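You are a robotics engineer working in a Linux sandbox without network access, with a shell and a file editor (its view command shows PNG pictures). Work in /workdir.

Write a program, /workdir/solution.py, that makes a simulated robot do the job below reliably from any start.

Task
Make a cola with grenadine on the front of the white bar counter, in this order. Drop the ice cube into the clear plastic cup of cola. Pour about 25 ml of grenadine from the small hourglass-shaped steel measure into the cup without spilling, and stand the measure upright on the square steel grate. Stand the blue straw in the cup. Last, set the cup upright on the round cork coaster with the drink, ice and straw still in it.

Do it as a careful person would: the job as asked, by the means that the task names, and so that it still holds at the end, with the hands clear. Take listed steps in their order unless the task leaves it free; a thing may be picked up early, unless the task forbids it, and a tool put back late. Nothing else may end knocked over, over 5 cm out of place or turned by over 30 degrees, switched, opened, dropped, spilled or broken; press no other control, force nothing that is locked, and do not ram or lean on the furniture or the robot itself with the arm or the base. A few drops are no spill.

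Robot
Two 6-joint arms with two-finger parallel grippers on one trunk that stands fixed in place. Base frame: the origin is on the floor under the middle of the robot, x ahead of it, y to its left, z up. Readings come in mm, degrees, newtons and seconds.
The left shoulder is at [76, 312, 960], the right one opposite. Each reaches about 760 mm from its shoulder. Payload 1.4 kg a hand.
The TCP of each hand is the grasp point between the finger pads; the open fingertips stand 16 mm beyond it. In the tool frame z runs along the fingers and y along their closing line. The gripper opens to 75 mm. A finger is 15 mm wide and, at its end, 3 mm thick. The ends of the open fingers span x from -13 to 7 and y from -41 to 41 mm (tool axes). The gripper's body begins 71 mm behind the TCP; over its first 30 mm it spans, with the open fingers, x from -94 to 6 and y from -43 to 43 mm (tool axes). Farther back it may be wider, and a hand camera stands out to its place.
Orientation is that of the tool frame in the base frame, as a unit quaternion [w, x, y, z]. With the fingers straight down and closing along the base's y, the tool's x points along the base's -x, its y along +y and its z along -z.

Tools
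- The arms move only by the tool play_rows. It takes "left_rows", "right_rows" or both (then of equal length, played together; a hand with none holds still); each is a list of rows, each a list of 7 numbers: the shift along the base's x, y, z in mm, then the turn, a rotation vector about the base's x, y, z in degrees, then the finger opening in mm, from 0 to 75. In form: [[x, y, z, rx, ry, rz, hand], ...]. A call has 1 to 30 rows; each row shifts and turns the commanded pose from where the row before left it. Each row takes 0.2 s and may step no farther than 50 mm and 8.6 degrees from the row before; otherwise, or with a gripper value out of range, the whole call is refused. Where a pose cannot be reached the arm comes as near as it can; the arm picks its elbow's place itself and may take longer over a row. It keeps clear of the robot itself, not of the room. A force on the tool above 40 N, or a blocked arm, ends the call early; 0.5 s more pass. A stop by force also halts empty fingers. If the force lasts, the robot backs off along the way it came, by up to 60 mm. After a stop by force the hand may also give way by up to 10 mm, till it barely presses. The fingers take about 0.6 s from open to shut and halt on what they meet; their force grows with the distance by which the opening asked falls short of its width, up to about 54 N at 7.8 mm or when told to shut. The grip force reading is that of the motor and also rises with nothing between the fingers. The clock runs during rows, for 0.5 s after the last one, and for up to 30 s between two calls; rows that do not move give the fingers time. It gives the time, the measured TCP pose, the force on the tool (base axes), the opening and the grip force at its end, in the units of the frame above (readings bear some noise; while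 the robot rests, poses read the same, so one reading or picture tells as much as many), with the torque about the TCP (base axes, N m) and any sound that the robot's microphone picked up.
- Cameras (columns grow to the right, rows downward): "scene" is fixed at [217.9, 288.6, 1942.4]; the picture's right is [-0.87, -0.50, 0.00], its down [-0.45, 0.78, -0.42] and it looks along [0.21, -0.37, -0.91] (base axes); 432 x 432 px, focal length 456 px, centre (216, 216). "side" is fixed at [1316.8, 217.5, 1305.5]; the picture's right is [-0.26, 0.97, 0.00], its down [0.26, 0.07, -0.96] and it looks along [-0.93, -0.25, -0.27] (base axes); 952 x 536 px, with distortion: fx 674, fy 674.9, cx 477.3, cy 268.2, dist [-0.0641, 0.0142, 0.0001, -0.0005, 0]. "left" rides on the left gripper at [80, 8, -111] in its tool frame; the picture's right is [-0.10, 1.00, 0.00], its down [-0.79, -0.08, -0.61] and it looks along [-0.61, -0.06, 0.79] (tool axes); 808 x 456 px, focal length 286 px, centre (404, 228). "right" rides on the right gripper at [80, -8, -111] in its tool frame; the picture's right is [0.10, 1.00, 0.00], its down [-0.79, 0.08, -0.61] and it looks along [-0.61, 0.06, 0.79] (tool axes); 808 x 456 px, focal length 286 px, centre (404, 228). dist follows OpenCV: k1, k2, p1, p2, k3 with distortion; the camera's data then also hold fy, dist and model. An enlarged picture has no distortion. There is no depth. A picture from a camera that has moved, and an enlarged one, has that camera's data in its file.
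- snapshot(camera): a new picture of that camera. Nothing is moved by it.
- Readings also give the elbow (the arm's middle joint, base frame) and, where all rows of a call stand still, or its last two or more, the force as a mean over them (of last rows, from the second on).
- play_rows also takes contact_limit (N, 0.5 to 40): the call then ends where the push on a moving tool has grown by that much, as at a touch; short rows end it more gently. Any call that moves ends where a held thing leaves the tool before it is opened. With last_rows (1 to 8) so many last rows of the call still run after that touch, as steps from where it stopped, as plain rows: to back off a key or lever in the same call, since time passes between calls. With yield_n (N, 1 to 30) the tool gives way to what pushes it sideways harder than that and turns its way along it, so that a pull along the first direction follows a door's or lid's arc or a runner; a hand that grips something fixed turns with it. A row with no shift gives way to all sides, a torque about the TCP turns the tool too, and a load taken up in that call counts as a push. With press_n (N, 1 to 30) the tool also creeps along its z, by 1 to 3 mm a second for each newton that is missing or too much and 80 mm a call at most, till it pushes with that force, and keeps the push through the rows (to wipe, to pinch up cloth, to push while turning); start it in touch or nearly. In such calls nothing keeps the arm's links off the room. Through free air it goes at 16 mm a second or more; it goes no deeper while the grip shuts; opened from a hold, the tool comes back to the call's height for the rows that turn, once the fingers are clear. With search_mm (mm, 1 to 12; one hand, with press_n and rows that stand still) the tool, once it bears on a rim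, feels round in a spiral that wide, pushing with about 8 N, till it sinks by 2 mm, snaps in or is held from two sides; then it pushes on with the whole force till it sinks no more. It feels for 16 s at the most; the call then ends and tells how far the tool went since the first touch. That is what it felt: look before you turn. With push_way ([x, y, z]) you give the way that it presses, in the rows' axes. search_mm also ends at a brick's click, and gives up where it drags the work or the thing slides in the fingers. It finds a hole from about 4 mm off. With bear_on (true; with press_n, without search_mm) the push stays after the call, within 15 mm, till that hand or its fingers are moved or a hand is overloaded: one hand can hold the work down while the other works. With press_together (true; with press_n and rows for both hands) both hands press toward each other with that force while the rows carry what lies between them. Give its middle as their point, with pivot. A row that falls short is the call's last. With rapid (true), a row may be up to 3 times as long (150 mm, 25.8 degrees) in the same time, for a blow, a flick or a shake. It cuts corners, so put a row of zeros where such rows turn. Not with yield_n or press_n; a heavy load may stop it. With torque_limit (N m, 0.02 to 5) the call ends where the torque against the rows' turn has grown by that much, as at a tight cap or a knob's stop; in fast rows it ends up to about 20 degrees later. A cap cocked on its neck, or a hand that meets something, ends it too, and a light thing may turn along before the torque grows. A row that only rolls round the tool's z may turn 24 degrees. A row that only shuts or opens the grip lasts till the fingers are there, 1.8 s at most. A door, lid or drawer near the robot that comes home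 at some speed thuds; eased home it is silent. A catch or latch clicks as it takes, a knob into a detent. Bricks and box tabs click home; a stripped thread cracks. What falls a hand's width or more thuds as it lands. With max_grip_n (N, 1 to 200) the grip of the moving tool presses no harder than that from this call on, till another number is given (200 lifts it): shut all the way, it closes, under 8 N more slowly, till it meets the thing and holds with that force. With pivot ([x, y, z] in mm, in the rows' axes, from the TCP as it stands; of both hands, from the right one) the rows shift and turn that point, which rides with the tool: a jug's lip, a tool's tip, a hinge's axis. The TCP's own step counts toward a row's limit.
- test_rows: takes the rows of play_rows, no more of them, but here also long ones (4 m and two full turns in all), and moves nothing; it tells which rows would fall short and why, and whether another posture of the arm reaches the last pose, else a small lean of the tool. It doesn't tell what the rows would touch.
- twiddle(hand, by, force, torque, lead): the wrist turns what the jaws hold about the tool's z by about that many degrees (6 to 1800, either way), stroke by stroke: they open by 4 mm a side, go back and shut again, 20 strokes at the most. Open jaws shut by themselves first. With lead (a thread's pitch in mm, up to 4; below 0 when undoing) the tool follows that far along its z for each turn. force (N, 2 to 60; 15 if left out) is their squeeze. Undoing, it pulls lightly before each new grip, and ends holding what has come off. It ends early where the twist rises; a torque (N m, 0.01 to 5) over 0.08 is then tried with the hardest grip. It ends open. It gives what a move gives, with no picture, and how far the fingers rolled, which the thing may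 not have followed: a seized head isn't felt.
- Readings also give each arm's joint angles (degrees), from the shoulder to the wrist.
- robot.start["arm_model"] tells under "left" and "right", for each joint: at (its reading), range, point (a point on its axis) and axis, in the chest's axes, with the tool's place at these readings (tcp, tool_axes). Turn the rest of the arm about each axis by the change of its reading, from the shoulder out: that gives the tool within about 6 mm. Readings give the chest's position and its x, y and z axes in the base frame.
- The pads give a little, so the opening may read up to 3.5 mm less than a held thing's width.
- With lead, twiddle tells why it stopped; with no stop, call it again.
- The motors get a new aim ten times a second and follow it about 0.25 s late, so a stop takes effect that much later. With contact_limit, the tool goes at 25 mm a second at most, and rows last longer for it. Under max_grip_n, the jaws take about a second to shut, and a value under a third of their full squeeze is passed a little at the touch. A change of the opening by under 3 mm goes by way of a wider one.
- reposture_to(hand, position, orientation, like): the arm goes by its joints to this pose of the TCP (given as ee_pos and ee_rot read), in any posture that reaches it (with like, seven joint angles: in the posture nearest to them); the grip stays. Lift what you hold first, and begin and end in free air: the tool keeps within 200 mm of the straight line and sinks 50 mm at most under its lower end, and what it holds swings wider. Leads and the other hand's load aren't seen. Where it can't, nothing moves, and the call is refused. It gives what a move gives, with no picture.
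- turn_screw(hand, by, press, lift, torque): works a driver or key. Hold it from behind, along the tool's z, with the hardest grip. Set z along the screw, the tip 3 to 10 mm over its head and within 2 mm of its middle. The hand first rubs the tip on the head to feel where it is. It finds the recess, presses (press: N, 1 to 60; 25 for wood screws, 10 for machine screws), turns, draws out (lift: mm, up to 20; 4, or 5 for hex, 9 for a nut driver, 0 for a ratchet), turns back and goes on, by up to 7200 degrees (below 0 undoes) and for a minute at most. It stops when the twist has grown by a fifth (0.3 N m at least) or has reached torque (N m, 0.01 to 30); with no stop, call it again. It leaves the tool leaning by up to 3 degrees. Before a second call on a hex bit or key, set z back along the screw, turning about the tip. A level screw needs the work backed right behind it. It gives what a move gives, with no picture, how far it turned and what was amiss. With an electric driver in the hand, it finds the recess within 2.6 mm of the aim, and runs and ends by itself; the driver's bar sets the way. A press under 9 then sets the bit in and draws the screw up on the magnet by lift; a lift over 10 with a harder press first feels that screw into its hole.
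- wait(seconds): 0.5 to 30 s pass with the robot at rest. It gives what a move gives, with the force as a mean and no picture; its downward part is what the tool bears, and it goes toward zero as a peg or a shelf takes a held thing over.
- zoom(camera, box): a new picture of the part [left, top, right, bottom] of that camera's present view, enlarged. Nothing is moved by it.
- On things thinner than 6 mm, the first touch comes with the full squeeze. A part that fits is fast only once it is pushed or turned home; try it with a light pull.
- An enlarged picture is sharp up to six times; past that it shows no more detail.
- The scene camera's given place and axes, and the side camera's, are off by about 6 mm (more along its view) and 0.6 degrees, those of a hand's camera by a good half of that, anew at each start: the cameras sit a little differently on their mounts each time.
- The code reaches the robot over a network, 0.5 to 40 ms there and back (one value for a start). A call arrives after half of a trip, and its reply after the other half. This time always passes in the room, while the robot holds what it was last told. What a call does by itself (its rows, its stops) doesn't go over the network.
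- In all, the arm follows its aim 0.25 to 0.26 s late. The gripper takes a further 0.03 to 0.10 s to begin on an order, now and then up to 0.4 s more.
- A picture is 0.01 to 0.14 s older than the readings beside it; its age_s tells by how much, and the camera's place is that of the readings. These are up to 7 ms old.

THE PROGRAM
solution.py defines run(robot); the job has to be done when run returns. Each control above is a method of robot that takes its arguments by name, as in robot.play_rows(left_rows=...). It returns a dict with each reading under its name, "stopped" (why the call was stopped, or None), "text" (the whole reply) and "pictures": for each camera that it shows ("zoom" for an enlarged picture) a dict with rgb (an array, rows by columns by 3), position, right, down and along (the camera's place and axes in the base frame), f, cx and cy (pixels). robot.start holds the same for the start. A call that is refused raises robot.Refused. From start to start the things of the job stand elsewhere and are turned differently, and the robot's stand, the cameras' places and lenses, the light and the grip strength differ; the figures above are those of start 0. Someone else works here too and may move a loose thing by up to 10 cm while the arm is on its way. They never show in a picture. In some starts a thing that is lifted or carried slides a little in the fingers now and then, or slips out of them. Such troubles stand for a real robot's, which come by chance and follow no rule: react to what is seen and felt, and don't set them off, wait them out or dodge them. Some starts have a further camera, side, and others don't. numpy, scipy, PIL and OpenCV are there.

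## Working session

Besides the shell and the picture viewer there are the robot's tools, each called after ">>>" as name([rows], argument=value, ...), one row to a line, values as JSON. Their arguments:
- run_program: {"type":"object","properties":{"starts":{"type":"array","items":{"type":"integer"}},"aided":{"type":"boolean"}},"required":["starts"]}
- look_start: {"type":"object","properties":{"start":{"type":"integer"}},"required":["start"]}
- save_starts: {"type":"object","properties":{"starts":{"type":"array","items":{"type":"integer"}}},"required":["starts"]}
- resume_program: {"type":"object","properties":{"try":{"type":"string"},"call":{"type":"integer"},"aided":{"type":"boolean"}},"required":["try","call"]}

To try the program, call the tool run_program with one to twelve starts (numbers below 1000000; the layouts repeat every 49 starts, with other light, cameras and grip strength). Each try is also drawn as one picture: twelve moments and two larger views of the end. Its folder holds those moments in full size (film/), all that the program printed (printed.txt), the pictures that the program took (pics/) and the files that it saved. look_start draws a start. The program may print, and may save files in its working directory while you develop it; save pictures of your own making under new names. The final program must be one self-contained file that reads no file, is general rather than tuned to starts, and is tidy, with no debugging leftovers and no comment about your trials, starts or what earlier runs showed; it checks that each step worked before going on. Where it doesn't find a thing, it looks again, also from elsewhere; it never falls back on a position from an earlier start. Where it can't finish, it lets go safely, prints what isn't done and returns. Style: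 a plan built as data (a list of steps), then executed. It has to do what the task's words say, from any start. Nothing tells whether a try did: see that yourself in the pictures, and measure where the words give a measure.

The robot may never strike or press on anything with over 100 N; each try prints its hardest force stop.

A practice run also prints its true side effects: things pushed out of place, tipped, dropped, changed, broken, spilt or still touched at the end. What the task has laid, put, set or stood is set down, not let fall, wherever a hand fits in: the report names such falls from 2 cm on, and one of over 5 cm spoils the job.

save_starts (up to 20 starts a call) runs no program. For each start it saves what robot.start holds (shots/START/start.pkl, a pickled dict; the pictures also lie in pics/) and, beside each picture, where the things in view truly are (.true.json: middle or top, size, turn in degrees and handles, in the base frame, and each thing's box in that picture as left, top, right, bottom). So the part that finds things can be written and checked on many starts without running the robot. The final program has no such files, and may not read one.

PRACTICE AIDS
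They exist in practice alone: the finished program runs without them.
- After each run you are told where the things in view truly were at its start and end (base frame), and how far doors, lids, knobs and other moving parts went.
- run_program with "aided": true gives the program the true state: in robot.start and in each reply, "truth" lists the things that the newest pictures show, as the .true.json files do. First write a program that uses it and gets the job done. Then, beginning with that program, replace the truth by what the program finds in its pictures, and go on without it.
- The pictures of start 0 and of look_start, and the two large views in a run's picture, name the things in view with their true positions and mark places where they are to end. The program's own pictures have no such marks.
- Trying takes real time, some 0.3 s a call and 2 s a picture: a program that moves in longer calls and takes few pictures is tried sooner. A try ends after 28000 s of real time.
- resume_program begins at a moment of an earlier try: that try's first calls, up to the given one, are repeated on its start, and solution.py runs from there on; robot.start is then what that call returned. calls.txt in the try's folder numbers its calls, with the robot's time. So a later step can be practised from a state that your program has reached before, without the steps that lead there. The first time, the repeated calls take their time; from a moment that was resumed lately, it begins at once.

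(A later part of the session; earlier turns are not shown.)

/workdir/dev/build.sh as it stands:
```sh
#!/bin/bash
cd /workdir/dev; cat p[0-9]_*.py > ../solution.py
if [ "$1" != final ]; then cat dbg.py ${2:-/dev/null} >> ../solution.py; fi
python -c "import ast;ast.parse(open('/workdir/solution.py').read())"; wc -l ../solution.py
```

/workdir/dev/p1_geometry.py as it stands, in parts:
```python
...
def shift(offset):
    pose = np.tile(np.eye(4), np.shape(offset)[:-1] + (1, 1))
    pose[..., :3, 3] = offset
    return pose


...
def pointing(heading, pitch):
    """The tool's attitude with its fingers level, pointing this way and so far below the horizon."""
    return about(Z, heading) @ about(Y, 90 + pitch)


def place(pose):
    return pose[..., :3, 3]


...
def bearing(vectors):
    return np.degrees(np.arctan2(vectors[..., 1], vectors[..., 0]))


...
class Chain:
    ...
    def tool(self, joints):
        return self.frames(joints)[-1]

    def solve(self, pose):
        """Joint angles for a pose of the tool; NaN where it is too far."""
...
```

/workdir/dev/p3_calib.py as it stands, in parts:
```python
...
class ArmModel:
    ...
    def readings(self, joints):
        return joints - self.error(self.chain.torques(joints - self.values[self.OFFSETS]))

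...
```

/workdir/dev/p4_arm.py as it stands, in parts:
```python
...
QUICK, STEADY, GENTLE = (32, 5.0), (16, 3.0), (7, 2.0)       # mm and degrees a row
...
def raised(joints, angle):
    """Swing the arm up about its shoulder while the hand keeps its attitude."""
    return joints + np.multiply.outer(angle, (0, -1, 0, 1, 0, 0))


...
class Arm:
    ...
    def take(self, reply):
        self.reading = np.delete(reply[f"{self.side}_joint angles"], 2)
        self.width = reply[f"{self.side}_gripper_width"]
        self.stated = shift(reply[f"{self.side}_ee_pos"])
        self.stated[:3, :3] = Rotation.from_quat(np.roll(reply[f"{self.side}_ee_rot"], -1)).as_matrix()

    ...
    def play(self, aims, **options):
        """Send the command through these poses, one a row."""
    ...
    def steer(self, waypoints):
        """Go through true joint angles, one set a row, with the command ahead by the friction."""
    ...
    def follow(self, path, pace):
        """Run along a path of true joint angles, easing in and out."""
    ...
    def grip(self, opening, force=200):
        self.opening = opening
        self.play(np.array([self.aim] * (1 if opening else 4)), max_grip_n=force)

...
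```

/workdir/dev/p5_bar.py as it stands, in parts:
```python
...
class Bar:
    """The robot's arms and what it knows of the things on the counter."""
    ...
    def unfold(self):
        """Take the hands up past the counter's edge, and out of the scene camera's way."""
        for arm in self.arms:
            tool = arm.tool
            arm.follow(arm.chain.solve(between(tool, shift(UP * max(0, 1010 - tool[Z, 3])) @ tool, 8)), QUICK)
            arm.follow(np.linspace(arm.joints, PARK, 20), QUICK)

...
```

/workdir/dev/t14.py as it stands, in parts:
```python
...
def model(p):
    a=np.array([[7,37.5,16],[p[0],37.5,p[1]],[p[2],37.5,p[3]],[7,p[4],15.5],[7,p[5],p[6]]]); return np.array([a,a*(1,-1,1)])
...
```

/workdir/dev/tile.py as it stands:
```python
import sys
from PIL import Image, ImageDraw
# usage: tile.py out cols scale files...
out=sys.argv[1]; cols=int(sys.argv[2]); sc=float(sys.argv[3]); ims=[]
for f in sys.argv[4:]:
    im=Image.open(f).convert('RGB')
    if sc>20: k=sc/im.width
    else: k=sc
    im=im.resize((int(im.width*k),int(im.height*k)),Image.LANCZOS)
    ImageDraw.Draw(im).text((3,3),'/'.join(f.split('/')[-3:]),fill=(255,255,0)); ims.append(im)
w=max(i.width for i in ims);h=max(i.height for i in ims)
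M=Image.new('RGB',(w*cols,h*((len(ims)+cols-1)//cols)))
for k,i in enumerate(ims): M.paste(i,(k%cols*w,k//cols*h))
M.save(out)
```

```bash
cd /workdir/runs/010_start0; python ../../dev/tile.py ../../dev/a.png 4 400 d009* d012* d019* d020* d022* d023* d024* d026* d028* d030* d016* d018*
```

```text
(no output)
```

View /workdir/dev/a.png

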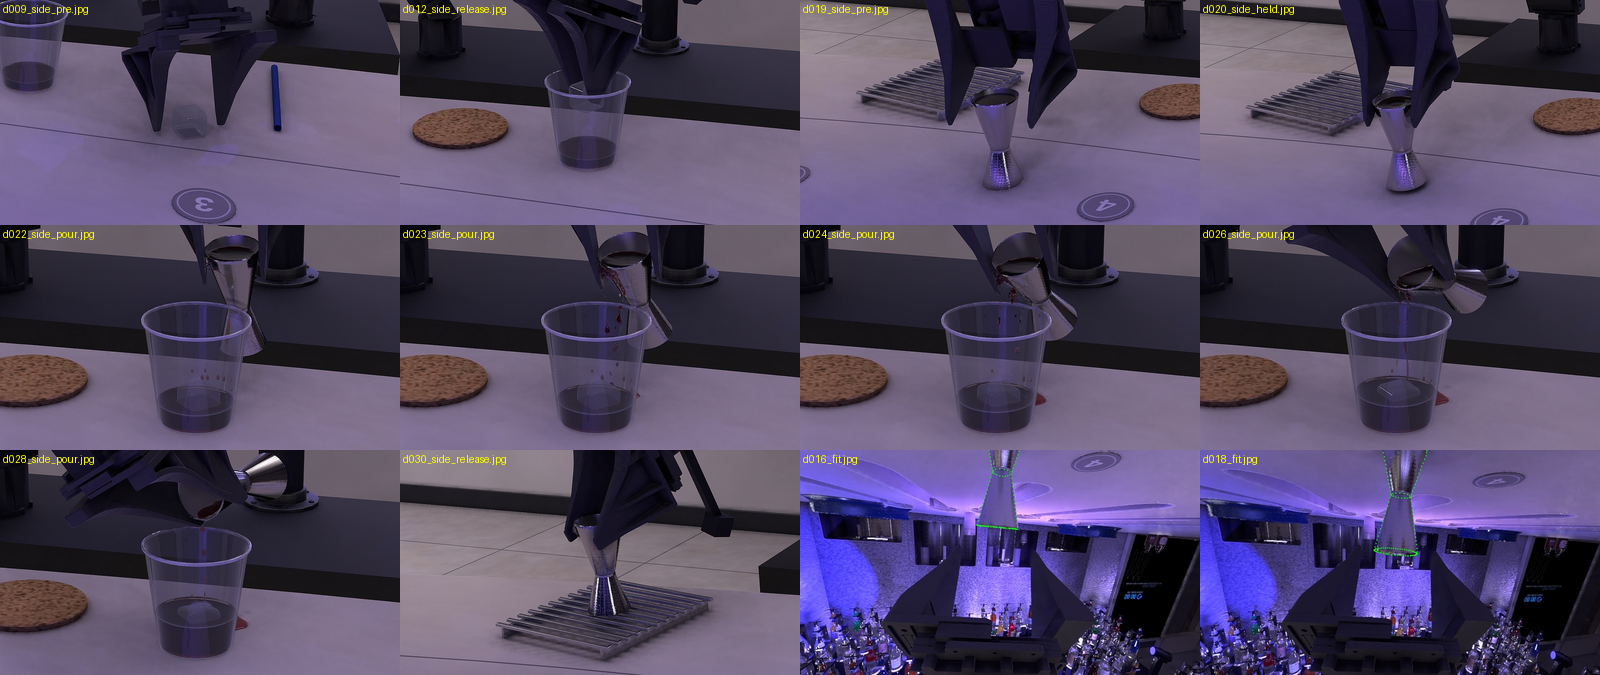

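```bash
cd /workdir; tail -4 runs/010_start0/calls.txt | cut -c1-300
cd dev; cat > x2.py <<'E'
np.set_printoptions(precision=2)
def _run(robot):
    b=Bar(robot); b.unfold(); a=b.arms[1]
    def show(tag,goal): print(tag,'e',a.reading-a.model.readings(goal),'lead',a.lead,'p',place(a.tool)-place(a.chain.tool(goal)))
    for p,pitch in (((645,-232,1060),20),((480,-100,1050),70)):
        q=a.chain.solve(shift(p)@pointing(bearing(np.array(p)-a.chain.root),pitch))
        a.follow(np.linspace(a.joints,raised(q,4),20),QUICK); show('quick',raised(q,4))
        for w in (.5,1,3): a.take(robot.wait(seconds=w)); show('wait',raised(q,4))
        a.follow(raised(q,np.array([2,0])),GENTLE); show('gentle',q)
        a.take(robot.wait(seconds=2)); show('wait',q)
        for i in range(4): a.steer(q[None]); show('settle',q)
        a.grip(0); show('grip',q); a.grip(75)
    print('steps')
    for j in (1,3):
        c=a.nominal.solve(a.aim); r0=a.reading; out=[]
        for d in (.3,.6,.9,1.2,1.5,1.8,1.5,1.2,.9,.6,.3,0,-.3,-.6,-.9):
            a.play(a.nominal.tool((c+d*np.eye(6)[j])[None])); out.append(a.reading[j]-r0[j])
        print(j,np.array(out))
E
./build.sh dev x2.py
```

```text
145 233.3 s play_rows
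146 233.3 s zoom
147 234.7 s play_rows
148 235.4 s reposture_to
1331 ../solution.py
```

>>> run_program(starts=[0], aided=true)

```text
start 0: the program ran to its end; ended at 33 s after 16 calls; force stops 0; side effects: none; picture: runs/011_start0/film.png
truly, at the start (base frame, mm): ice cube middle [529.0, 188.0, 912.0], turned 29.0 degrees; clear plastic cup middle [457.0, 13.0, 941.0], turned 21.0 degrees; spirit measure middle [645.0, -232.0, 944.0], turned -151.0 degrees; drip tray grate middle [459.0, -427.0, 907.0], turned -10.0 degrees; paper straw middle [430.0, 270.0, 904.0], turned -90.0 degrees; cup lane top [457.0, 13.0, 904.0], turned 21.0 degrees; coaster middle [419.0, -133.0, 903.0], turned -37.0 degrees
truly, at the end (base frame, mm): ice cube middle [529.0, 188.0, 912.0], turned 29.0 degrees; clear plastic cup middle [457.0, 13.0, 941.0], turned 21.0 degrees; spirit measure middle [645.0, -232.0, 944.0], turned -151.0 degrees; drip tray grate middle [459.0, -427.0, 907.0], turned -10.0 degrees; paper straw middle [430.0, 270.0, 904.0], turned -90.0 degrees; cup lane top [457.0, 13.0, 904.0], turned 21.0 degrees; coaster middle [419.0, -133.0, 903.0], turned -37.0 degrees
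6 -0.62 -0.08 -0.4   0.4 ] lead [ 0.29  0.56 -0.06 -0.65 -0.01 -0.06] p [1.64 0.35 3.98]
wait e [ 0.06  0.16 -0.62 -0.08 -0.4   0.4 ] lead [ 0.19  0.56 -0.06 -0.65 -0.01 -0.06] p [1.52 1.37 3.98]
gentle e [ 0.06 -0.12  0.78 -0.48 -0.1   0.  ] lead [ 0.22  0.84 -0.1  -0.25  0.51 -0.32] p [-1.29  0.1  -3.09]
wait e [ 0.06 -0.12  0.78 -0.48 -0.1   0.  ] lead [ 0.22  0.84 -0.1  -0.25  0.51 -0.32] p [-1.29  0.1  -3.09]
settle e [ 0.16 -0.12  0.48  0.02  0.4  -0.1 ] lead [ 0.15  0.99 -1.16  0.45  0.19 -0.24] p [-1.43 -0.36 -2.28]
settle e [ 0.06  0.18 -0.22  0.02  0.2   0.  ] lead [-0.1   0.85 -0.93  0.48 -0.41  0.07] p [0.73 0.6  0.36]
settle e [-0.14  0.18 -0.22  0.22 -0.4   0.  ] lead [-0.11  0.12 -0.03  0.3  -0.09  0.14] p [ 0.34  0.34 -0.44]
settle e [ 0.06  0.18  0.58 -0.38  0.1   0.2 ] lead [ 0.04 -0.71  0.07 -0.05  0.22  0.03] p [-0.34  0.31 -5.57]
[32] grip right 0.0 tcp [ 643.96 -231.51 1054.22] q [ 7. 24. 84.  1. 90.  0.]
grip e [ 0.16  0.08  0.68 -0.28  0.5   0.2 ] lead [-0.06 -0.61 -0.03 -0.15 -0.18  0.03] p [-1.04  0.49 -5.78]
  r = _umath_linalg.det(a, signature=signature)
Traceback (most recent call last):
  File "solution.py", line 1308, in run
    try: _run(D.robot)
         ~~~~^^^^^^^^^
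  File "solution.py", line 1320, in _run
    a.follow(np.linspace(a.joints,raised(q,4),20),QUICK); show('quick',raised(q,4))
    ~~~~~~~~^^^^^^^^^^^^^^^^^^^^^^^^^^^^^^^^^^^^^^^^^^^^
  File "solution.py", line 752, in follow
    steps = difference(tools[1:], tools[:-1])
  File "solution.py", line 69, in difference
    vector = Rotation.from_matrix(turn.reshape(-1, 3, 3)).as_rotvec(degrees=True)
             ~~~~~~~~~~~~~~~~~~~~^^^^^^^^^^^^^^^^^^^^^^^^
  File "scipy/spatial/transform/_rotation.pyx", line 1159, in scipy.spatial.transform._rotation.Rotation.from_matrix
numpy.linalg.LinAlgError: SVD did not converge
[33] calls 16 real 64
```

```bash
cd /workdir; head -12 runs/011_start0/printed.txt | cut -c1-200
```

```text
quick e [-0.04  0.16 -0.62 -0.08 -0.4   0.4 ] lead [ 0.29  0.56 -0.06 -0.65 -0.01 -0.06] p [1.64 0.35 3.98]
wait e [-0.04  0.16 -0.62 -0.08 -0.4   0.4 ] lead [ 0.29  0.56 -0.06 -0.65 -0.01 -0.06] p [1.64 0.35 3.98]
wait e [-0.04  0.16 -0.62 -0.08 -0.4   0.4 ] lead [ 0.29  0.56 -0.06 -0.65 -0.01 -0.06] p [1.64 0.35 3.98]
wait e [ 0.06  0.16 -0.62 -0.08 -0.4   0.4 ] lead [ 0.19  0.56 -0.06 -0.65 -0.01 -0.06] p [1.52 1.37 3.98]
gentle e [ 0.06 -0.12  0.78 -0.48 -0.1   0.  ] lead [ 0.22  0.84 -0.1  -0.25  0.51 -0.32] p [-1.29  0.1  -3.09]
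wait e [ 0.06 -0.12  0.78 -0.48 -0.1   0.  ] lead [ 0.22  0.84 -0.1  -0.25  0.51 -0.32] p [-1.29  0.1  -3.09]
settle e [ 0.16 -0.12  0.48  0.02  0.4  -0.1 ] lead [ 0.15  0.99 -1.16  0.45  0.19 -0.24] p [-1.43 -0.36 -2.28]
settle e [ 0.06  0.18 -0.22  0.02  0.2   0.  ] lead [-0.1   0.85 -0.93  0.48 -0.41  0.07] p [0.73 0.6  0.36]
settle e [-0.14  0.18 -0.22  0.22 -0.4   0.  ] lead [-0.11  0.12 -0.03  0.3  -0.09  0.14] p [ 0.34  0.34 -0.44]
settle e [ 0.06  0.18  0.58 -0.38  0.1   0.2 ] lead [ 0.04 -0.71  0.07 -0.05  0.22  0.03] p [-0.34  0.31 -5.57]
[32] grip right 0.0 tcp [ 643.96 -231.51 1054.22] q [ 7. 24. 84.  1. 90.  0.]
grip e [ 0.16  0.08  0.68 -0.28  0.5   0.2 ] lead [-0.06 -0.61 -0.03 -0.15 -0.18  0.03] p [-1.04  0.49 -5.78]
```

```bash
cd /workdir/dev; ls -la; wc -l p*.py dbg.py x*.py; cat build.sh
```

```text
total 135560
drwxr-xr-x 2 agent agent      4096 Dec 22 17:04 .
drwxr-xr-x 7 agent agent      4096 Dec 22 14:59 ..
-rw-r--r-- 1 agent agent   1228117 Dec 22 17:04 a.png
-rw-r--r-- 1 agent agent      5592 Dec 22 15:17 align.py
-rw-r--r-- 1 agent agent   1133898 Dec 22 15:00 b.png
-rwxr-xr-x 1 agent agent       230 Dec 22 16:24 build.sh
-rw-r--r-- 1 agent agent      6331 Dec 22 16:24 dbg.py
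-rw-r--r-- 1 agent agent      1066 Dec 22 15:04 e1.py
-rw-r--r-- 1 agent agent      1787 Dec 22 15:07 e2.py
-rw-r--r-- 1 agent agent      1663 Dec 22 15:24 e3.py
-rw-r--r-- 1 agent agent      1979 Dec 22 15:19 fit.py
-rw-r--r-- 1 agent agent      3272 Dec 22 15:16 harness.py
-rw-r--r-- 1 agent agent      1981 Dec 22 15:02 kin.py
-rw-r--r-- 1 agent agent      7184 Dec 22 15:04 layouts.npy
-rw-r--r-- 1 agent agent      1050 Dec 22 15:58 lib.py
-rw-r--r-- 1 agent agent   2722265 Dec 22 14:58 m_scene.png
-rw-r--r-- 1 agent agent   2421416 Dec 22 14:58 m_side.png
-rw-r--r-- 1 agent agent       708 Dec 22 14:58 mont.py
-rw-r--r-- 1 agent agent 131043762 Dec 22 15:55 mos.pkl
-rw-r--r-- 1 agent agent       523 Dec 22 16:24 o1.txt
-rw-r--r-- 1 agent agent       489 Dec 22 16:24 o2.txt
-rw-r--r-- 1 agent agent      8372 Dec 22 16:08 old_photometric.py
-rw-r--r-- 1 agent agent      6397 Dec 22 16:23 p1_geometry.py
-rw-r--r-- 1 agent agent     13655 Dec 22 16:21 p2_vision.py
-rw-r--r-- 1 agent agent      7728 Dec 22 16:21 p3_calib.py
-rw-r--r-- 1 agent agent     10505 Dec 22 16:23 p4_arm.py
-rw-r--r-- 1 agent agent      7025 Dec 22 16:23 p5_bar.py
-rw-r--r-- 1 agent agent     11217 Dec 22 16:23 p6_task.py
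-rw-r--r-- 1 agent agent      1212 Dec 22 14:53 summ.py
-rw-r--r-- 1 agent agent       357 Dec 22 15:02 t1.py
-rw-r--r-- 1 agent agent      1129 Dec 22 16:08 t10.py
-rw-r--r-- 1 agent agent       667 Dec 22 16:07 t11.py
-rw-r--r-- 1 agent agent      1355 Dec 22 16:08 t12.py
-rw-r--r-- 1 agent agent      2744 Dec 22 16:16 t13.py
-rw-r--r-- 1 agent agent      1390 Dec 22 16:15 t14.py
-rw-r--r-- 1 agent agent      1044 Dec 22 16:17 t15.py
-rw-r--r-- 1 agent agent      1106 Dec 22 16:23 t16.py
-rw-r--r-- 1 agent agent       645 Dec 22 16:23 t17.py
-rw-r--r-- 1 agent agent      1006 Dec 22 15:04 t2.py
-rw-r--r-- 1 agent agent       440 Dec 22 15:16 t3.py
-rw-r--r-- 1 agent agent       663 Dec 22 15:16 t4.py
-rw-r--r-- 1 agent agent      1202 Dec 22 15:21 t5.py
-rw-r--r-- 1 agent agent       657 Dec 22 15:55 t6.py
-rw-r--r-- 1 agent agent      1166 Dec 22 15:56 t7.py
-rw-r--r-- 1 agent agent      1120 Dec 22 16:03 t8.py
-rw-r--r-- 1 agent agent       722 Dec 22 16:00 t9.py
-rw-r--r-- 1 agent agent       604 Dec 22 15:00 tile.py
-rw-r--r-- 1 agent agent      1790 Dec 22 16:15 tips.pkl
-rw-r--r-- 1 agent agent      1374 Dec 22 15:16 vis.py
-rw-r--r-- 1 agent agent       404 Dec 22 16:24 x1.py
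-rw-r--r-- 1 agent agent      1062 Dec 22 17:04 x2.py
  165 p1_geometry.py
  276 p2_vision.py
  149 p3_calib.py
  214 p4_arm.py
  145 p5_bar.py
  251 p6_task.py
  113 dbg.py
   10 x1.py
   18 x2.py
 1341 total
#!/bin/bash
cd /workdir/dev; cat p[0-9]_*.py > ../solution.py
if [ "$1" != final ]; then cat dbg.py ${2:-/dev/null} >> ../solution.py; fi
python -c "import ast;ast.parse(open('/workdir/solution.py').read())"; wc -l ../solution.py
```

```bash
cd /workdir/dev; cat p1_geometry.py p2_vision.py
```

```text
"""Make a cola with grenadine: ice, grenadine, straw, and the cup onto the coaster.

Lengths are in mm and angles in degrees. Poses are 4 x 4 matrices in the base frame,
and most functions take whole stacks of them.
"""
import itertools
from dataclasses import dataclass, replace
from functools import cached_property

import cv2
import numpy as np
from scipy.optimize import least_squares
from scipy.spatial.transform import Rotation

X, Y, Z = range(3)
UP = np.array([0.0, 0.0, 1.0])
SIDES = ("left", "right")
COUNTER = 900.0
RANDOM = np.random.default_rng(0)


class Setback(Exception):
    """A step went wrong in a way that another attempt may mend."""


# ---------------------------------------------------------------- geometry

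def about(axis, angle):
    """Turn about a coordinate axis."""
    angle = np.radians(angle)
    pose = np.tile(np.eye(4), np.shape(angle) + (1, 1))
    i, j = (axis + 1) % 3, (axis + 2) % 3
    pose[..., i, i] = pose[..., j, j] = np.cos(angle)
    pose[..., j, i], pose[..., i, j] = np.sin(angle), -np.sin(angle)
    return pose


def shift(offset):
    pose = np.tile(np.eye(4), np.shape(offset)[:-1] + (1, 1))
    pose[..., :3, 3] = offset
    return pose


def motion(six):
    """Pose from a shift and a rotation vector."""
    six = np.asarray(six, float)
    pose = shift(six[..., :3])
    turns = Rotation.from_rotvec(six[..., 3:].reshape(-1, 3), degrees=True)
    pose[..., :3, :3] = turns.as_matrix().reshape(six.shape[:-1] + (3, 3))
    return pose


def pointing(heading, pitch):
    """The tool's attitude with its fingers level, pointing this way and so far below the horizon."""
    return about(Z, heading) @ about(Y, 90 + pitch)


def place(pose):
    return pose[..., :3, 3]


def apply(pose, points):
    return points @ np.swapaxes(pose[..., :3, :3], -1, -2) + pose[..., None, :3, 3]


def difference(new, old):
    """Shift and rotation vector, in base axes, that lead from old to new."""
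    turn = new[..., :3, :3] @ np.swapaxes(old[..., :3, :3], -1, -2)
    vector = Rotation.from_matrix(turn.reshape(-1, 3, 3)).as_rotvec(degrees=True)
    return np.concatenate([place(new) - place(old), vector.reshape(turn.shape[:-1])], -1)


def moved(pose, six):
    """The inverse of difference."""
    result = motion(six) @ pose
    result[..., :3, 3] = place(pose) + np.asarray(six)[..., :3]
    return result


def length(vectors):
    return np.linalg.norm(vectors, axis=-1)


def bearing(vectors):
    return np.degrees(np.arctan2(vectors[..., 1], vectors[..., 0]))


def climb(score, cover, tries, rounds):
    """The offset that maximises score, found by sampling from a covariance and narrowing it."""
    mean, least = np.zeros(len(cover)), cover / 2500
    for _ in range(rounds):
        offsets = RANDOM.multivariate_normal(mean, cover, tries, check_valid="ignore")
        best = offsets[np.argsort(-score(offsets))[:max(15, tries // 50)]]
        mean, cover = best.mean(0), 1.4 * np.cov(best.T) + least
    return mean, cover


# -------------------------------------------------------------- kinematics

UPPER_ARM, FOREARM, FOREARM_BEND, WRIST, SHOULDER = 264.0, 252.24, 13.76, 73.9, 20.0
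TOOL = np.array([44.0, 0.0, 166.4])
JOINT_AXES = (Z, Y, Y, Y, X, Z)
JOINT_LOW = np.array([-148.0, -88.0, FOREARM_BEND + 12, -88.0, 2.0, -118.0])
JOINT_HIGH = np.array([173.0, 118.0, 175.0, 88.0, 178.0, 118.0])
LINK_MASSES = ((1, (0, 0, 130), 1.3), (2, (-40, 0, 130), 1.0), (3, (0, 0, 40), 0.45),
               (4, (0, 0, 20), 0.4), (5, (0, 0, 80), 0.7))


class Chain:
    """The kinematics of one arm."""

    def __init__(self, side, chest):
        self.mirror = mirror = 1 if side == "right" else -1
        self.signs = np.array([mirror, 1, 1, 1, mirror, mirror])
        self.root = np.asarray(chest, float) + (60, -300 * mirror, 0)

    def frames(self, joints):
        """The frame after each joint, and the tool's."""
        angles = (np.asarray(joints, float) - (0, 0, 0, 0, 90, 0)) * self.signs
        bend = np.radians(FOREARM_BEND)
        links = (self.root, (SHOULDER, 0, 0), (0, 0, UPPER_ARM),
                 (-FOREARM * np.sin(bend), 0, FOREARM * np.cos(bend)), (0, 0, WRIST), (0, 0, 0))
        frames = [np.eye(4)]
        for index, (link, axis) in enumerate(zip(links, JOINT_AXES)):
            frames.append(frames[-1] @ shift(link) @ about(axis, angles[..., index]))
        return frames[1:] + [frames[-1] @ shift(TOOL)]

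    def tool(self, joints):
        return self.frames(joints)[-1]

    def solve(self, pose):
        """Joint angles for a pose of the tool; NaN where it is too far."""
        wrist = place(pose) - pose[..., :3, :3] @ TOOL - self.root
        swing = bearing(wrist)
        local = about(Z, -swing) @ pose
        yaw = np.degrees(np.arcsin(np.clip(-local[..., 1, 2], -1, 1)))
        pitch = np.arctan2(local[..., 0, 2], local[..., 2, 2]) % (2 * np.pi)
        rest = about(X, -yaw) @ about(Y, -np.degrees(pitch)) @ local
        out = length(wrist[..., :2]) - SHOULDER - WRIST * np.sin(pitch)
        up = wrist[..., 2] - WRIST * np.cos(pitch)
        cosine = (out ** 2 + up ** 2 - UPPER_ARM ** 2 - FOREARM ** 2) / (2 * UPPER_ARM * FOREARM)
        bend = np.arccos(np.where(np.abs(cosine) <= 1, cosine, np.nan))
        shoulder = np.degrees(np.arctan2(out, up) - np.arctan2(
            FOREARM * np.sin(bend), UPPER_ARM + FOREARM * np.cos(bend)))
        elbow = np.degrees(bend) + FOREARM_BEND
        angles = np.stack([swing, shoulder, elbow, np.degrees(pitch) - shoulder - elbow,
                           yaw, bearing(rest[..., :2, 0])], -1)
        return angles * self.signs + (0, 0, 0, 0, 90, 0)

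    def torques(self, joints):
        """What gravity exerts on each joint, in N m."""
        frames = self.frames(joints)
        torques = np.zeros(np.shape(joints))
        for link, centre, mass in LINK_MASSES:
            point = apply(frames[link], np.array([centre], float))[..., 0, :]
            for joint in range(link + 1):
                moment = np.cross(point - place(frames[joint]), -9.81e-3 * mass * UP)
                torques[..., joint] += (moment * frames[joint][..., :3, JOINT_AXES[joint]]).sum(-1)
        return torques * self.signs


def joint_room(joints):
    """Degrees left to the nearest joint limit; negative where the pose can't be reached."""
    return np.nan_to_num(np.minimum(joints - JOINT_LOW, JOINT_HIGH - joints).min(-1), nan=-99)


# ------------------------------------------------------------------ shapes

def ring(radius, height, count=36):
    angle = np.linspace(0, 2 * np.pi, count + 1)
    return np.c_[radius * np.cos(angle), radius * np.sin(angle), np.full(count + 1, height)]


def cone(*sections):
    return np.vstack([ring(radius, height) for radius, height in sections])


def block(size, rounding=0.0):
    """Points whose hull is a box with rounded edges that stands on the origin."""
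    ways = np.array([way for way in itertools.product((-1, 0, 1), repeat=3) if any(way)], float)
    corners = np.array(list(itertools.product((-1, 1), repeat=3))) * (np.divide(size, 2) - rounding)
    ball = rounding * ways / length(ways)[:, None]
    return (corners[:, None] + ball).reshape(-1, 3) + UP * size[Z] / 2


def along_line(line, count):
    """Evenly spread points on a polyline, and its direction there."""
    steps = np.diff(line, axis=0) + 1e-9
    way = np.r_[0, np.cumsum(length(steps))]
    stations = (np.arange(count) + 0.5) / count * way[-1]
    index = np.searchsorted(way, stations) - 1
    directions = steps[index] / length(steps[index])[:, None]
    return line[index] + directions * (stations - way[index])[:, None], directions


@dataclass(frozen=True, eq=False)
class Shape:
    """A thing, in a frame at the middle of its foot."""
    name: str
    solids: tuple           # convex point clouds
    lines: tuple = ()       # edges that show besides their silhouettes
    profile: tuple = ()     # of a round thing: its wall as a line of (radius, height)
    symmetry: float = 0     # of an angular thing: the turn after which it looks the same

    @cached_property
    def cloud(self):
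        return np.vstack(self.solids)

    @cached_property
    def height(self):
        return self.cloud[:, Z].max()

    @cached_property
    def probes(self):
        """Points on its surface, for finding what it would bump into."""
        if self.profile:
            wall = np.array(self.profile, float)
            return np.vstack([ring(radius, height, 10) for radius, height in np.r_[wall, along_line(wall, 8)[0]]])
        half = self.cloud.max(0)
        return np.array(list(itertools.product(np.linspace(-half[X], half[X], int(half[X] / 6)),
                                               (-half[Y], half[Y]), (0, half[Z]))))

    def distance(self, points):
        """How far points in its frame are from it."""
        if not self.profile:
            middle = UP * self.height / 2
            beyond = np.abs(points - middle) - (self.cloud.max(0) - middle)
            return length(np.maximum(beyond, 0)) + np.minimum(beyond.max(-1), 0)
        radius, height, squares = np.hypot(points[..., X], points[..., Y]), points[..., Z], []
        for (r0, z0), (r1, z1) in zip(self.profile, self.profile[1:]):
            dr, dz = r1 - r0, z1 - z0
            share = np.clip(((radius - r0) * dr + (height - z0) * dz) / (dr * dr + dz * dz), 0, 1)
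            squares.append((radius - r0 - share * dr) ** 2 + (height - z0 - share * dz) ** 2)
        return np.sqrt(np.min(squares, 0))

    def outline(self, view, pose):
        """Points and directions of the edges that a view shows."""
        lines = list(self.lines)
        for solid in self.solids:
            pixels = np.nan_to_num(view.project(apply(pose, solid))).astype(np.float32)
            hull = cv2.convexHull(pixels, returnPoints=False).ravel()
            lines.append(solid[np.r_[hull, hull[0]]])
        pieces = [along_line(line, 160 // len(lines)) for line in lines]
        return [np.vstack(part) for part in zip(*pieces)]


CUP_HEIGHT, CUP_LIP, CUP_WALL, CUP_FOOT = 82.0, 41.5, 38.4, 29.0
MEASURE_HEIGHT, MEASURE_RIM, MEASURE_WAIST, MEASURE_FOOT = 88.0, 21.7, (9.0, 36.0), 19.0
ICE_SIZE, STRAW_LENGTH, STRAW_WIDTH = 25.0, 150.0, 7.0

ICE = Shape("ice cube", (block((26, 26, 24), 4),), symmetry=90)
CUP = Shape("cup", (cone((CUP_FOOT, 1), (CUP_WALL, 79), (CUP_LIP, 81)),), (ring(CUP_LIP - 1, 81),),
            ((0, 0), (CUP_FOOT, 0), (CUP_WALL, CUP_HEIGHT - 1), (CUP_LIP, CUP_HEIGHT - 1)))
MEASURE = Shape("measure", (cone((MEASURE_FOOT, 0), MEASURE_WAIST), cone(MEASURE_WAIST, (MEASURE_RIM, MEASURE_HEIGHT))),
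                (ring(MEASURE_RIM - 0.5, MEASURE_HEIGHT),),
                ((MEASURE_FOOT, 0), MEASURE_WAIST, (MEASURE_RIM, MEASURE_HEIGHT), (0, MEASURE_HEIGHT)))
GRATE = Shape("grate", (block((136, 136, 14)),), symmetry=90)
STRAW = Shape("straw", (block((STRAW_LENGTH, STRAW_WIDTH, STRAW_WIDTH), 3.3),), symmetry=180)
COASTER = Shape("coaster", (cone((50, 0), (50, 6)),), profile=((50, 0), (50, 6), (0, 6)))


# ------------------------------------------------------------------ vision

def blur(image, sigma):
    return cv2.GaussianBlur(image, (0, 0), sigma)


def sample(image, pixels, mode=cv2.INTER_LINEAR):
    pixels = np.nan_to_num(pixels, nan=-9).astype(np.float32)
    return cv2.remap(image, pixels[..., 0], pixels[..., 1], mode)


def edge_field(logs, free):
    """Edge directions as doubled angles, of length 1 on clear edges and 0 on plain ground."""
    smooth = blur(logs, 0.9)
    dx, dy = (cv2.Sobel(smooth, cv2.CV_32F, *order, scale=1 / 8) for order in ((1, 0), (0, 1)))
    power = (dx * dx + dy * dy).sum(2)
    scale = free / (power + 5 * np.median(power) + 1e-4)
    return np.dstack([(dy * dy - dx * dx).sum(2) * scale, -2 * (dx * dy).sum(2) * scale])


class View:
    """A picture with its camera. free marks the pixels that the robot doesn't cover."""

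    def __init__(self, picture, pose):
        self.rgb, self.focal, self.pose = picture["rgb"], picture["f"], pose
        self.centre = np.array([picture["cx"], picture["cy"]]) - 0.5
        self.free = np.ones(self.rgb.shape[:2], np.uint8)
        self._fields = {}

    def pixels(self, local):
        depth = np.where(local[..., 2:] > 5, local[..., 2:], np.nan)
        return self.centre + self.focal * local[..., :2] / depth

    def project(self, points, pose=None):
        return self.pixels(apply(np.linalg.inv(self.pose if pose is None else pose), points))

    def onto(self, pixels, height, pose=None):
        """Where the rays of these pixels meet a level plane."""
        pose = self.pose if pose is None else pose
        flat = (pixels - self.centre) / self.focal
        rays = np.concatenate([flat, np.ones_like(flat[..., :1])], -1) @ pose[:3, :3].T
        return place(pose) + rays * ((height - pose[Z, 3]) / rays[..., Z])[..., None]

    def cover(self, cloud, mask):
        """Blank the hull of these points in a mask."""
        pixels = self.project(cloud)
        pixels = np.clip(pixels[np.isfinite(pixels).all(1)], -9000, 9000)
        if len(pixels) > 2:
            cv2.fillConvexPoly(mask, cv2.convexHull(pixels.astype(np.int32)), 0)

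    @cached_property
    def logs(self):
        return np.log(self.rgb.astype(np.float32) + 8)

    def field(self, sigma):
        """The edge field, smoothed over so many pixels."""
        if sigma not in self._fields:
            field = blur(self.field(0), sigma) if sigma else edge_field(self.logs, self.free)
            self._fields[sigma] = field / (0.15 + 0.85 * length(field)[..., None]) if sigma > 2 else field
        return self._fields[sigma]

    def agreement(self, outline, poses, sigma):
        """How well an outline at each of these poses lies on the picture's edges, up to 1."""
        points, directions = outline
        local = np.linalg.inv(self.pose) @ poses
        pixels = self.pixels(apply(local, points))
        dx, dy = np.nan_to_num(self.pixels(apply(local, points + directions)) - pixels).transpose(2, 0, 1)
        field = sample(self.field(sigma), pixels)
        match = (field[..., 0] * (dx * dx - dy * dy) + field[..., 1] * 2 * dx * dy) / (dx * dx + dy * dy + 1e-3)
        shown = sample(self.free, pixels, cv2.INTER_NEAREST).sum(1)
        return match.sum(1) / np.maximum(shown, 0.5 * len(points))


def camera_pose(picture):
    """The pose that a picture states for its camera."""
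    pose = shift(picture["position"])
    axes = np.array([picture["right"], picture["down"], picture["along"]]).T
    pose[:3, :3] = Rotation.from_matrix(axes).as_matrix()
    return pose


def fit(views, shape, pose, spread, pivot=None):
    """Move a shape, about the pivot's axes, till it matches the views. Gives its pose and score."""
    for stage, (reach, tries) in enumerate(((np.asarray(spread), 900), (np.minimum(spread, 2), 250))):
        axes = pose if pivot is None else pivot
        outlines = [shape.outline(view, pose) for view in views]
        widths = [view.focal / length(place(pose) - place(view.pose)) for view in views]
        sigmas = [1 if stage else max(1, round(1.5 * width)) for width in widths]

        def poses(offsets):
            return axes @ motion(offsets) @ np.linalg.inv(axes) @ pose

        def score(offsets):
            return np.mean([view.agreement(outline, poses(offsets), sigma)
                            for view, outline, sigma in zip(views, outlines, sigmas)], 0)

        best = climb(score, np.diag(reach) ** 2, tries, 5)[0][None]
        pose, value = poses(best)[0], score(best)[0]
    return pose, value


class TopView:
    """The front of the counter as seen from straight above, made from a view of the scene camera."""
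    CORNER, SIZE, STEP = np.array([300.0, -740.0]), (400, 990), 1.5

    def __init__(self, view):
        self.view = view
        cells = np.indices(self.SIZE).transpose(1, 2, 0)
        self.points = np.dstack([self.CORNER + self.STEP * cells, np.full(self.SIZE, COUNTER)])
        self.pixels = view.project(self.points)
        shown = sample(view.free, self.pixels, cv2.INTER_NEAREST)
        logs = sample(blur(view.logs, 0.6), np.clip(self.pixels, 0, np.array(view.free.shape[::-1]) - 1))
        contrast = logs - cv2.medianBlur(np.uint8(logs * 45), 151) / np.float32(45)
        self.dark, self.warm = -contrast.mean(2), contrast[..., 0] - contrast[..., 2]
        self.edges = edge_field(logs, shown)

    def disc(self, cue, inner, outer):
        """Mean of a cue within a radius, less its mean in a band around that."""
        reach = int(outer / self.STEP) + 1
        radius = length(np.indices((2 * reach + 1,) * 2).T - reach) * self.STEP
        core, band = radius <= inner, (radius > inner + 4) & (radius <= outer)
        return cv2.filter2D(cue.astype(np.float32), -1, core / core.sum() - band / band.sum())

    def square(self, side, slack, turns):
        """How well the four edges of a square, at its best turn, fit around each spot."""
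        reach = int(0.75 * side / self.STEP) + 3
        down, right = (np.indices((2 * reach + 1,) * 2) - reach) * self.STEP
        best = np.zeros(self.SIZE, np.float32)
        for start in np.linspace(0, np.pi / 2, turns, endpoint=False):
            fits = []
            for angle in start + np.arange(4) * np.pi / 2:
                along = right * np.cos(angle) + down * np.sin(angle)
                out = down * np.cos(angle) - right * np.sin(angle)
                kernel = np.exp(-((out - side / 2) / slack) ** 2) * (np.abs(along) < 0.4 * side)
                aligned = self.edges @ np.float32([np.cos(2 * angle), np.sin(2 * angle)])
                fits.append(cv2.filter2D(aligned, -1, kernel / kernel.sum()))
            best = np.maximum(best, np.mean(fits, 0) + np.min(fits, 0))
        return best

    def likeness(self, shape):
        """A map of how much each spot resembles a shape, and the height at which that shows."""
        black = np.clip(self.dark - 0.5, 0, 0.6) / 0.6
        if shape is CUP:
            return self.disc(black, 26, 40), 15
        if shape is MEASURE:
            return self.disc(black, 19, 30), 85
        if shape is COASTER:
            return self.disc(np.clip(self.warm, 0, 0.3) / 0.3, 47, 62), 6
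        if shape is STRAW:
            blue = self.disc(np.clip(-self.warm, 0, 0.5) / 0.5, 3, 12)
            return np.tanh(30 * blur(np.clip(blue - 0.15, 0, 1), 27)) / 2, 4
        if shape is GRATE:
            grey = np.clip(blur(self.dark, 2), 0, 0.15) / 0.15
            return self.disc(grey, 68, 110) + self.disc(length(self.edges), 68, 110), 10
        return self.square(29, 2.5, 6), 12

    def guesses(self, shape, others):
        """The likeliest poses of a shape on the counter, each with its likeness."""
        likeness, height = self.likeness(shape)
        vacant = self.view.free.copy()
        for other, pose in others.items():
            self.view.cover(apply(pose, other.cloud), vacant)
        peaks = np.argwhere((likeness == cv2.dilate(likeness, np.ones((17, 17))))
                            & (sample(vacant, self.pixels, cv2.INTER_NEAREST) > 0))
        for row, column in peaks[np.argsort(-likeness[tuple(peaks.T)])[:6 if shape is ICE else 3]]:
            spot = self.view.onto(self.pixels[row, column], COUNTER + height)
            yield shift((*spot[:2], COUNTER)), likeness[row, column]

    def find(self, shape, others):
        """The best pose of a shape, how well its outline fits there, and its likeness."""
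        found = []
        for pose, likeness in self.guesses(shape, others):
            if shape.symmetry:
                turned = pose @ about(Z, np.arange(0, shape.symmetry, 3))
                scores = [self.view.agreement(shape.outline(self.view, one), one[None], 4) for one in turned]
                pose = turned[np.argmax(scores)]
            spread = {ICE: (5, 5, 0, 0, 0, 15), GRATE: (12, 12, 0, 0, 0, 4), STRAW: (30, 3, 0, 0, 0, 2)}
            found.append((*fit([self.view], shape, pose, spread.get(shape, (5, 5, 0, 0, 0, 0))), likeness))
        return max(found, key=lambda one: one[1] + 0.5 * one[2])
```

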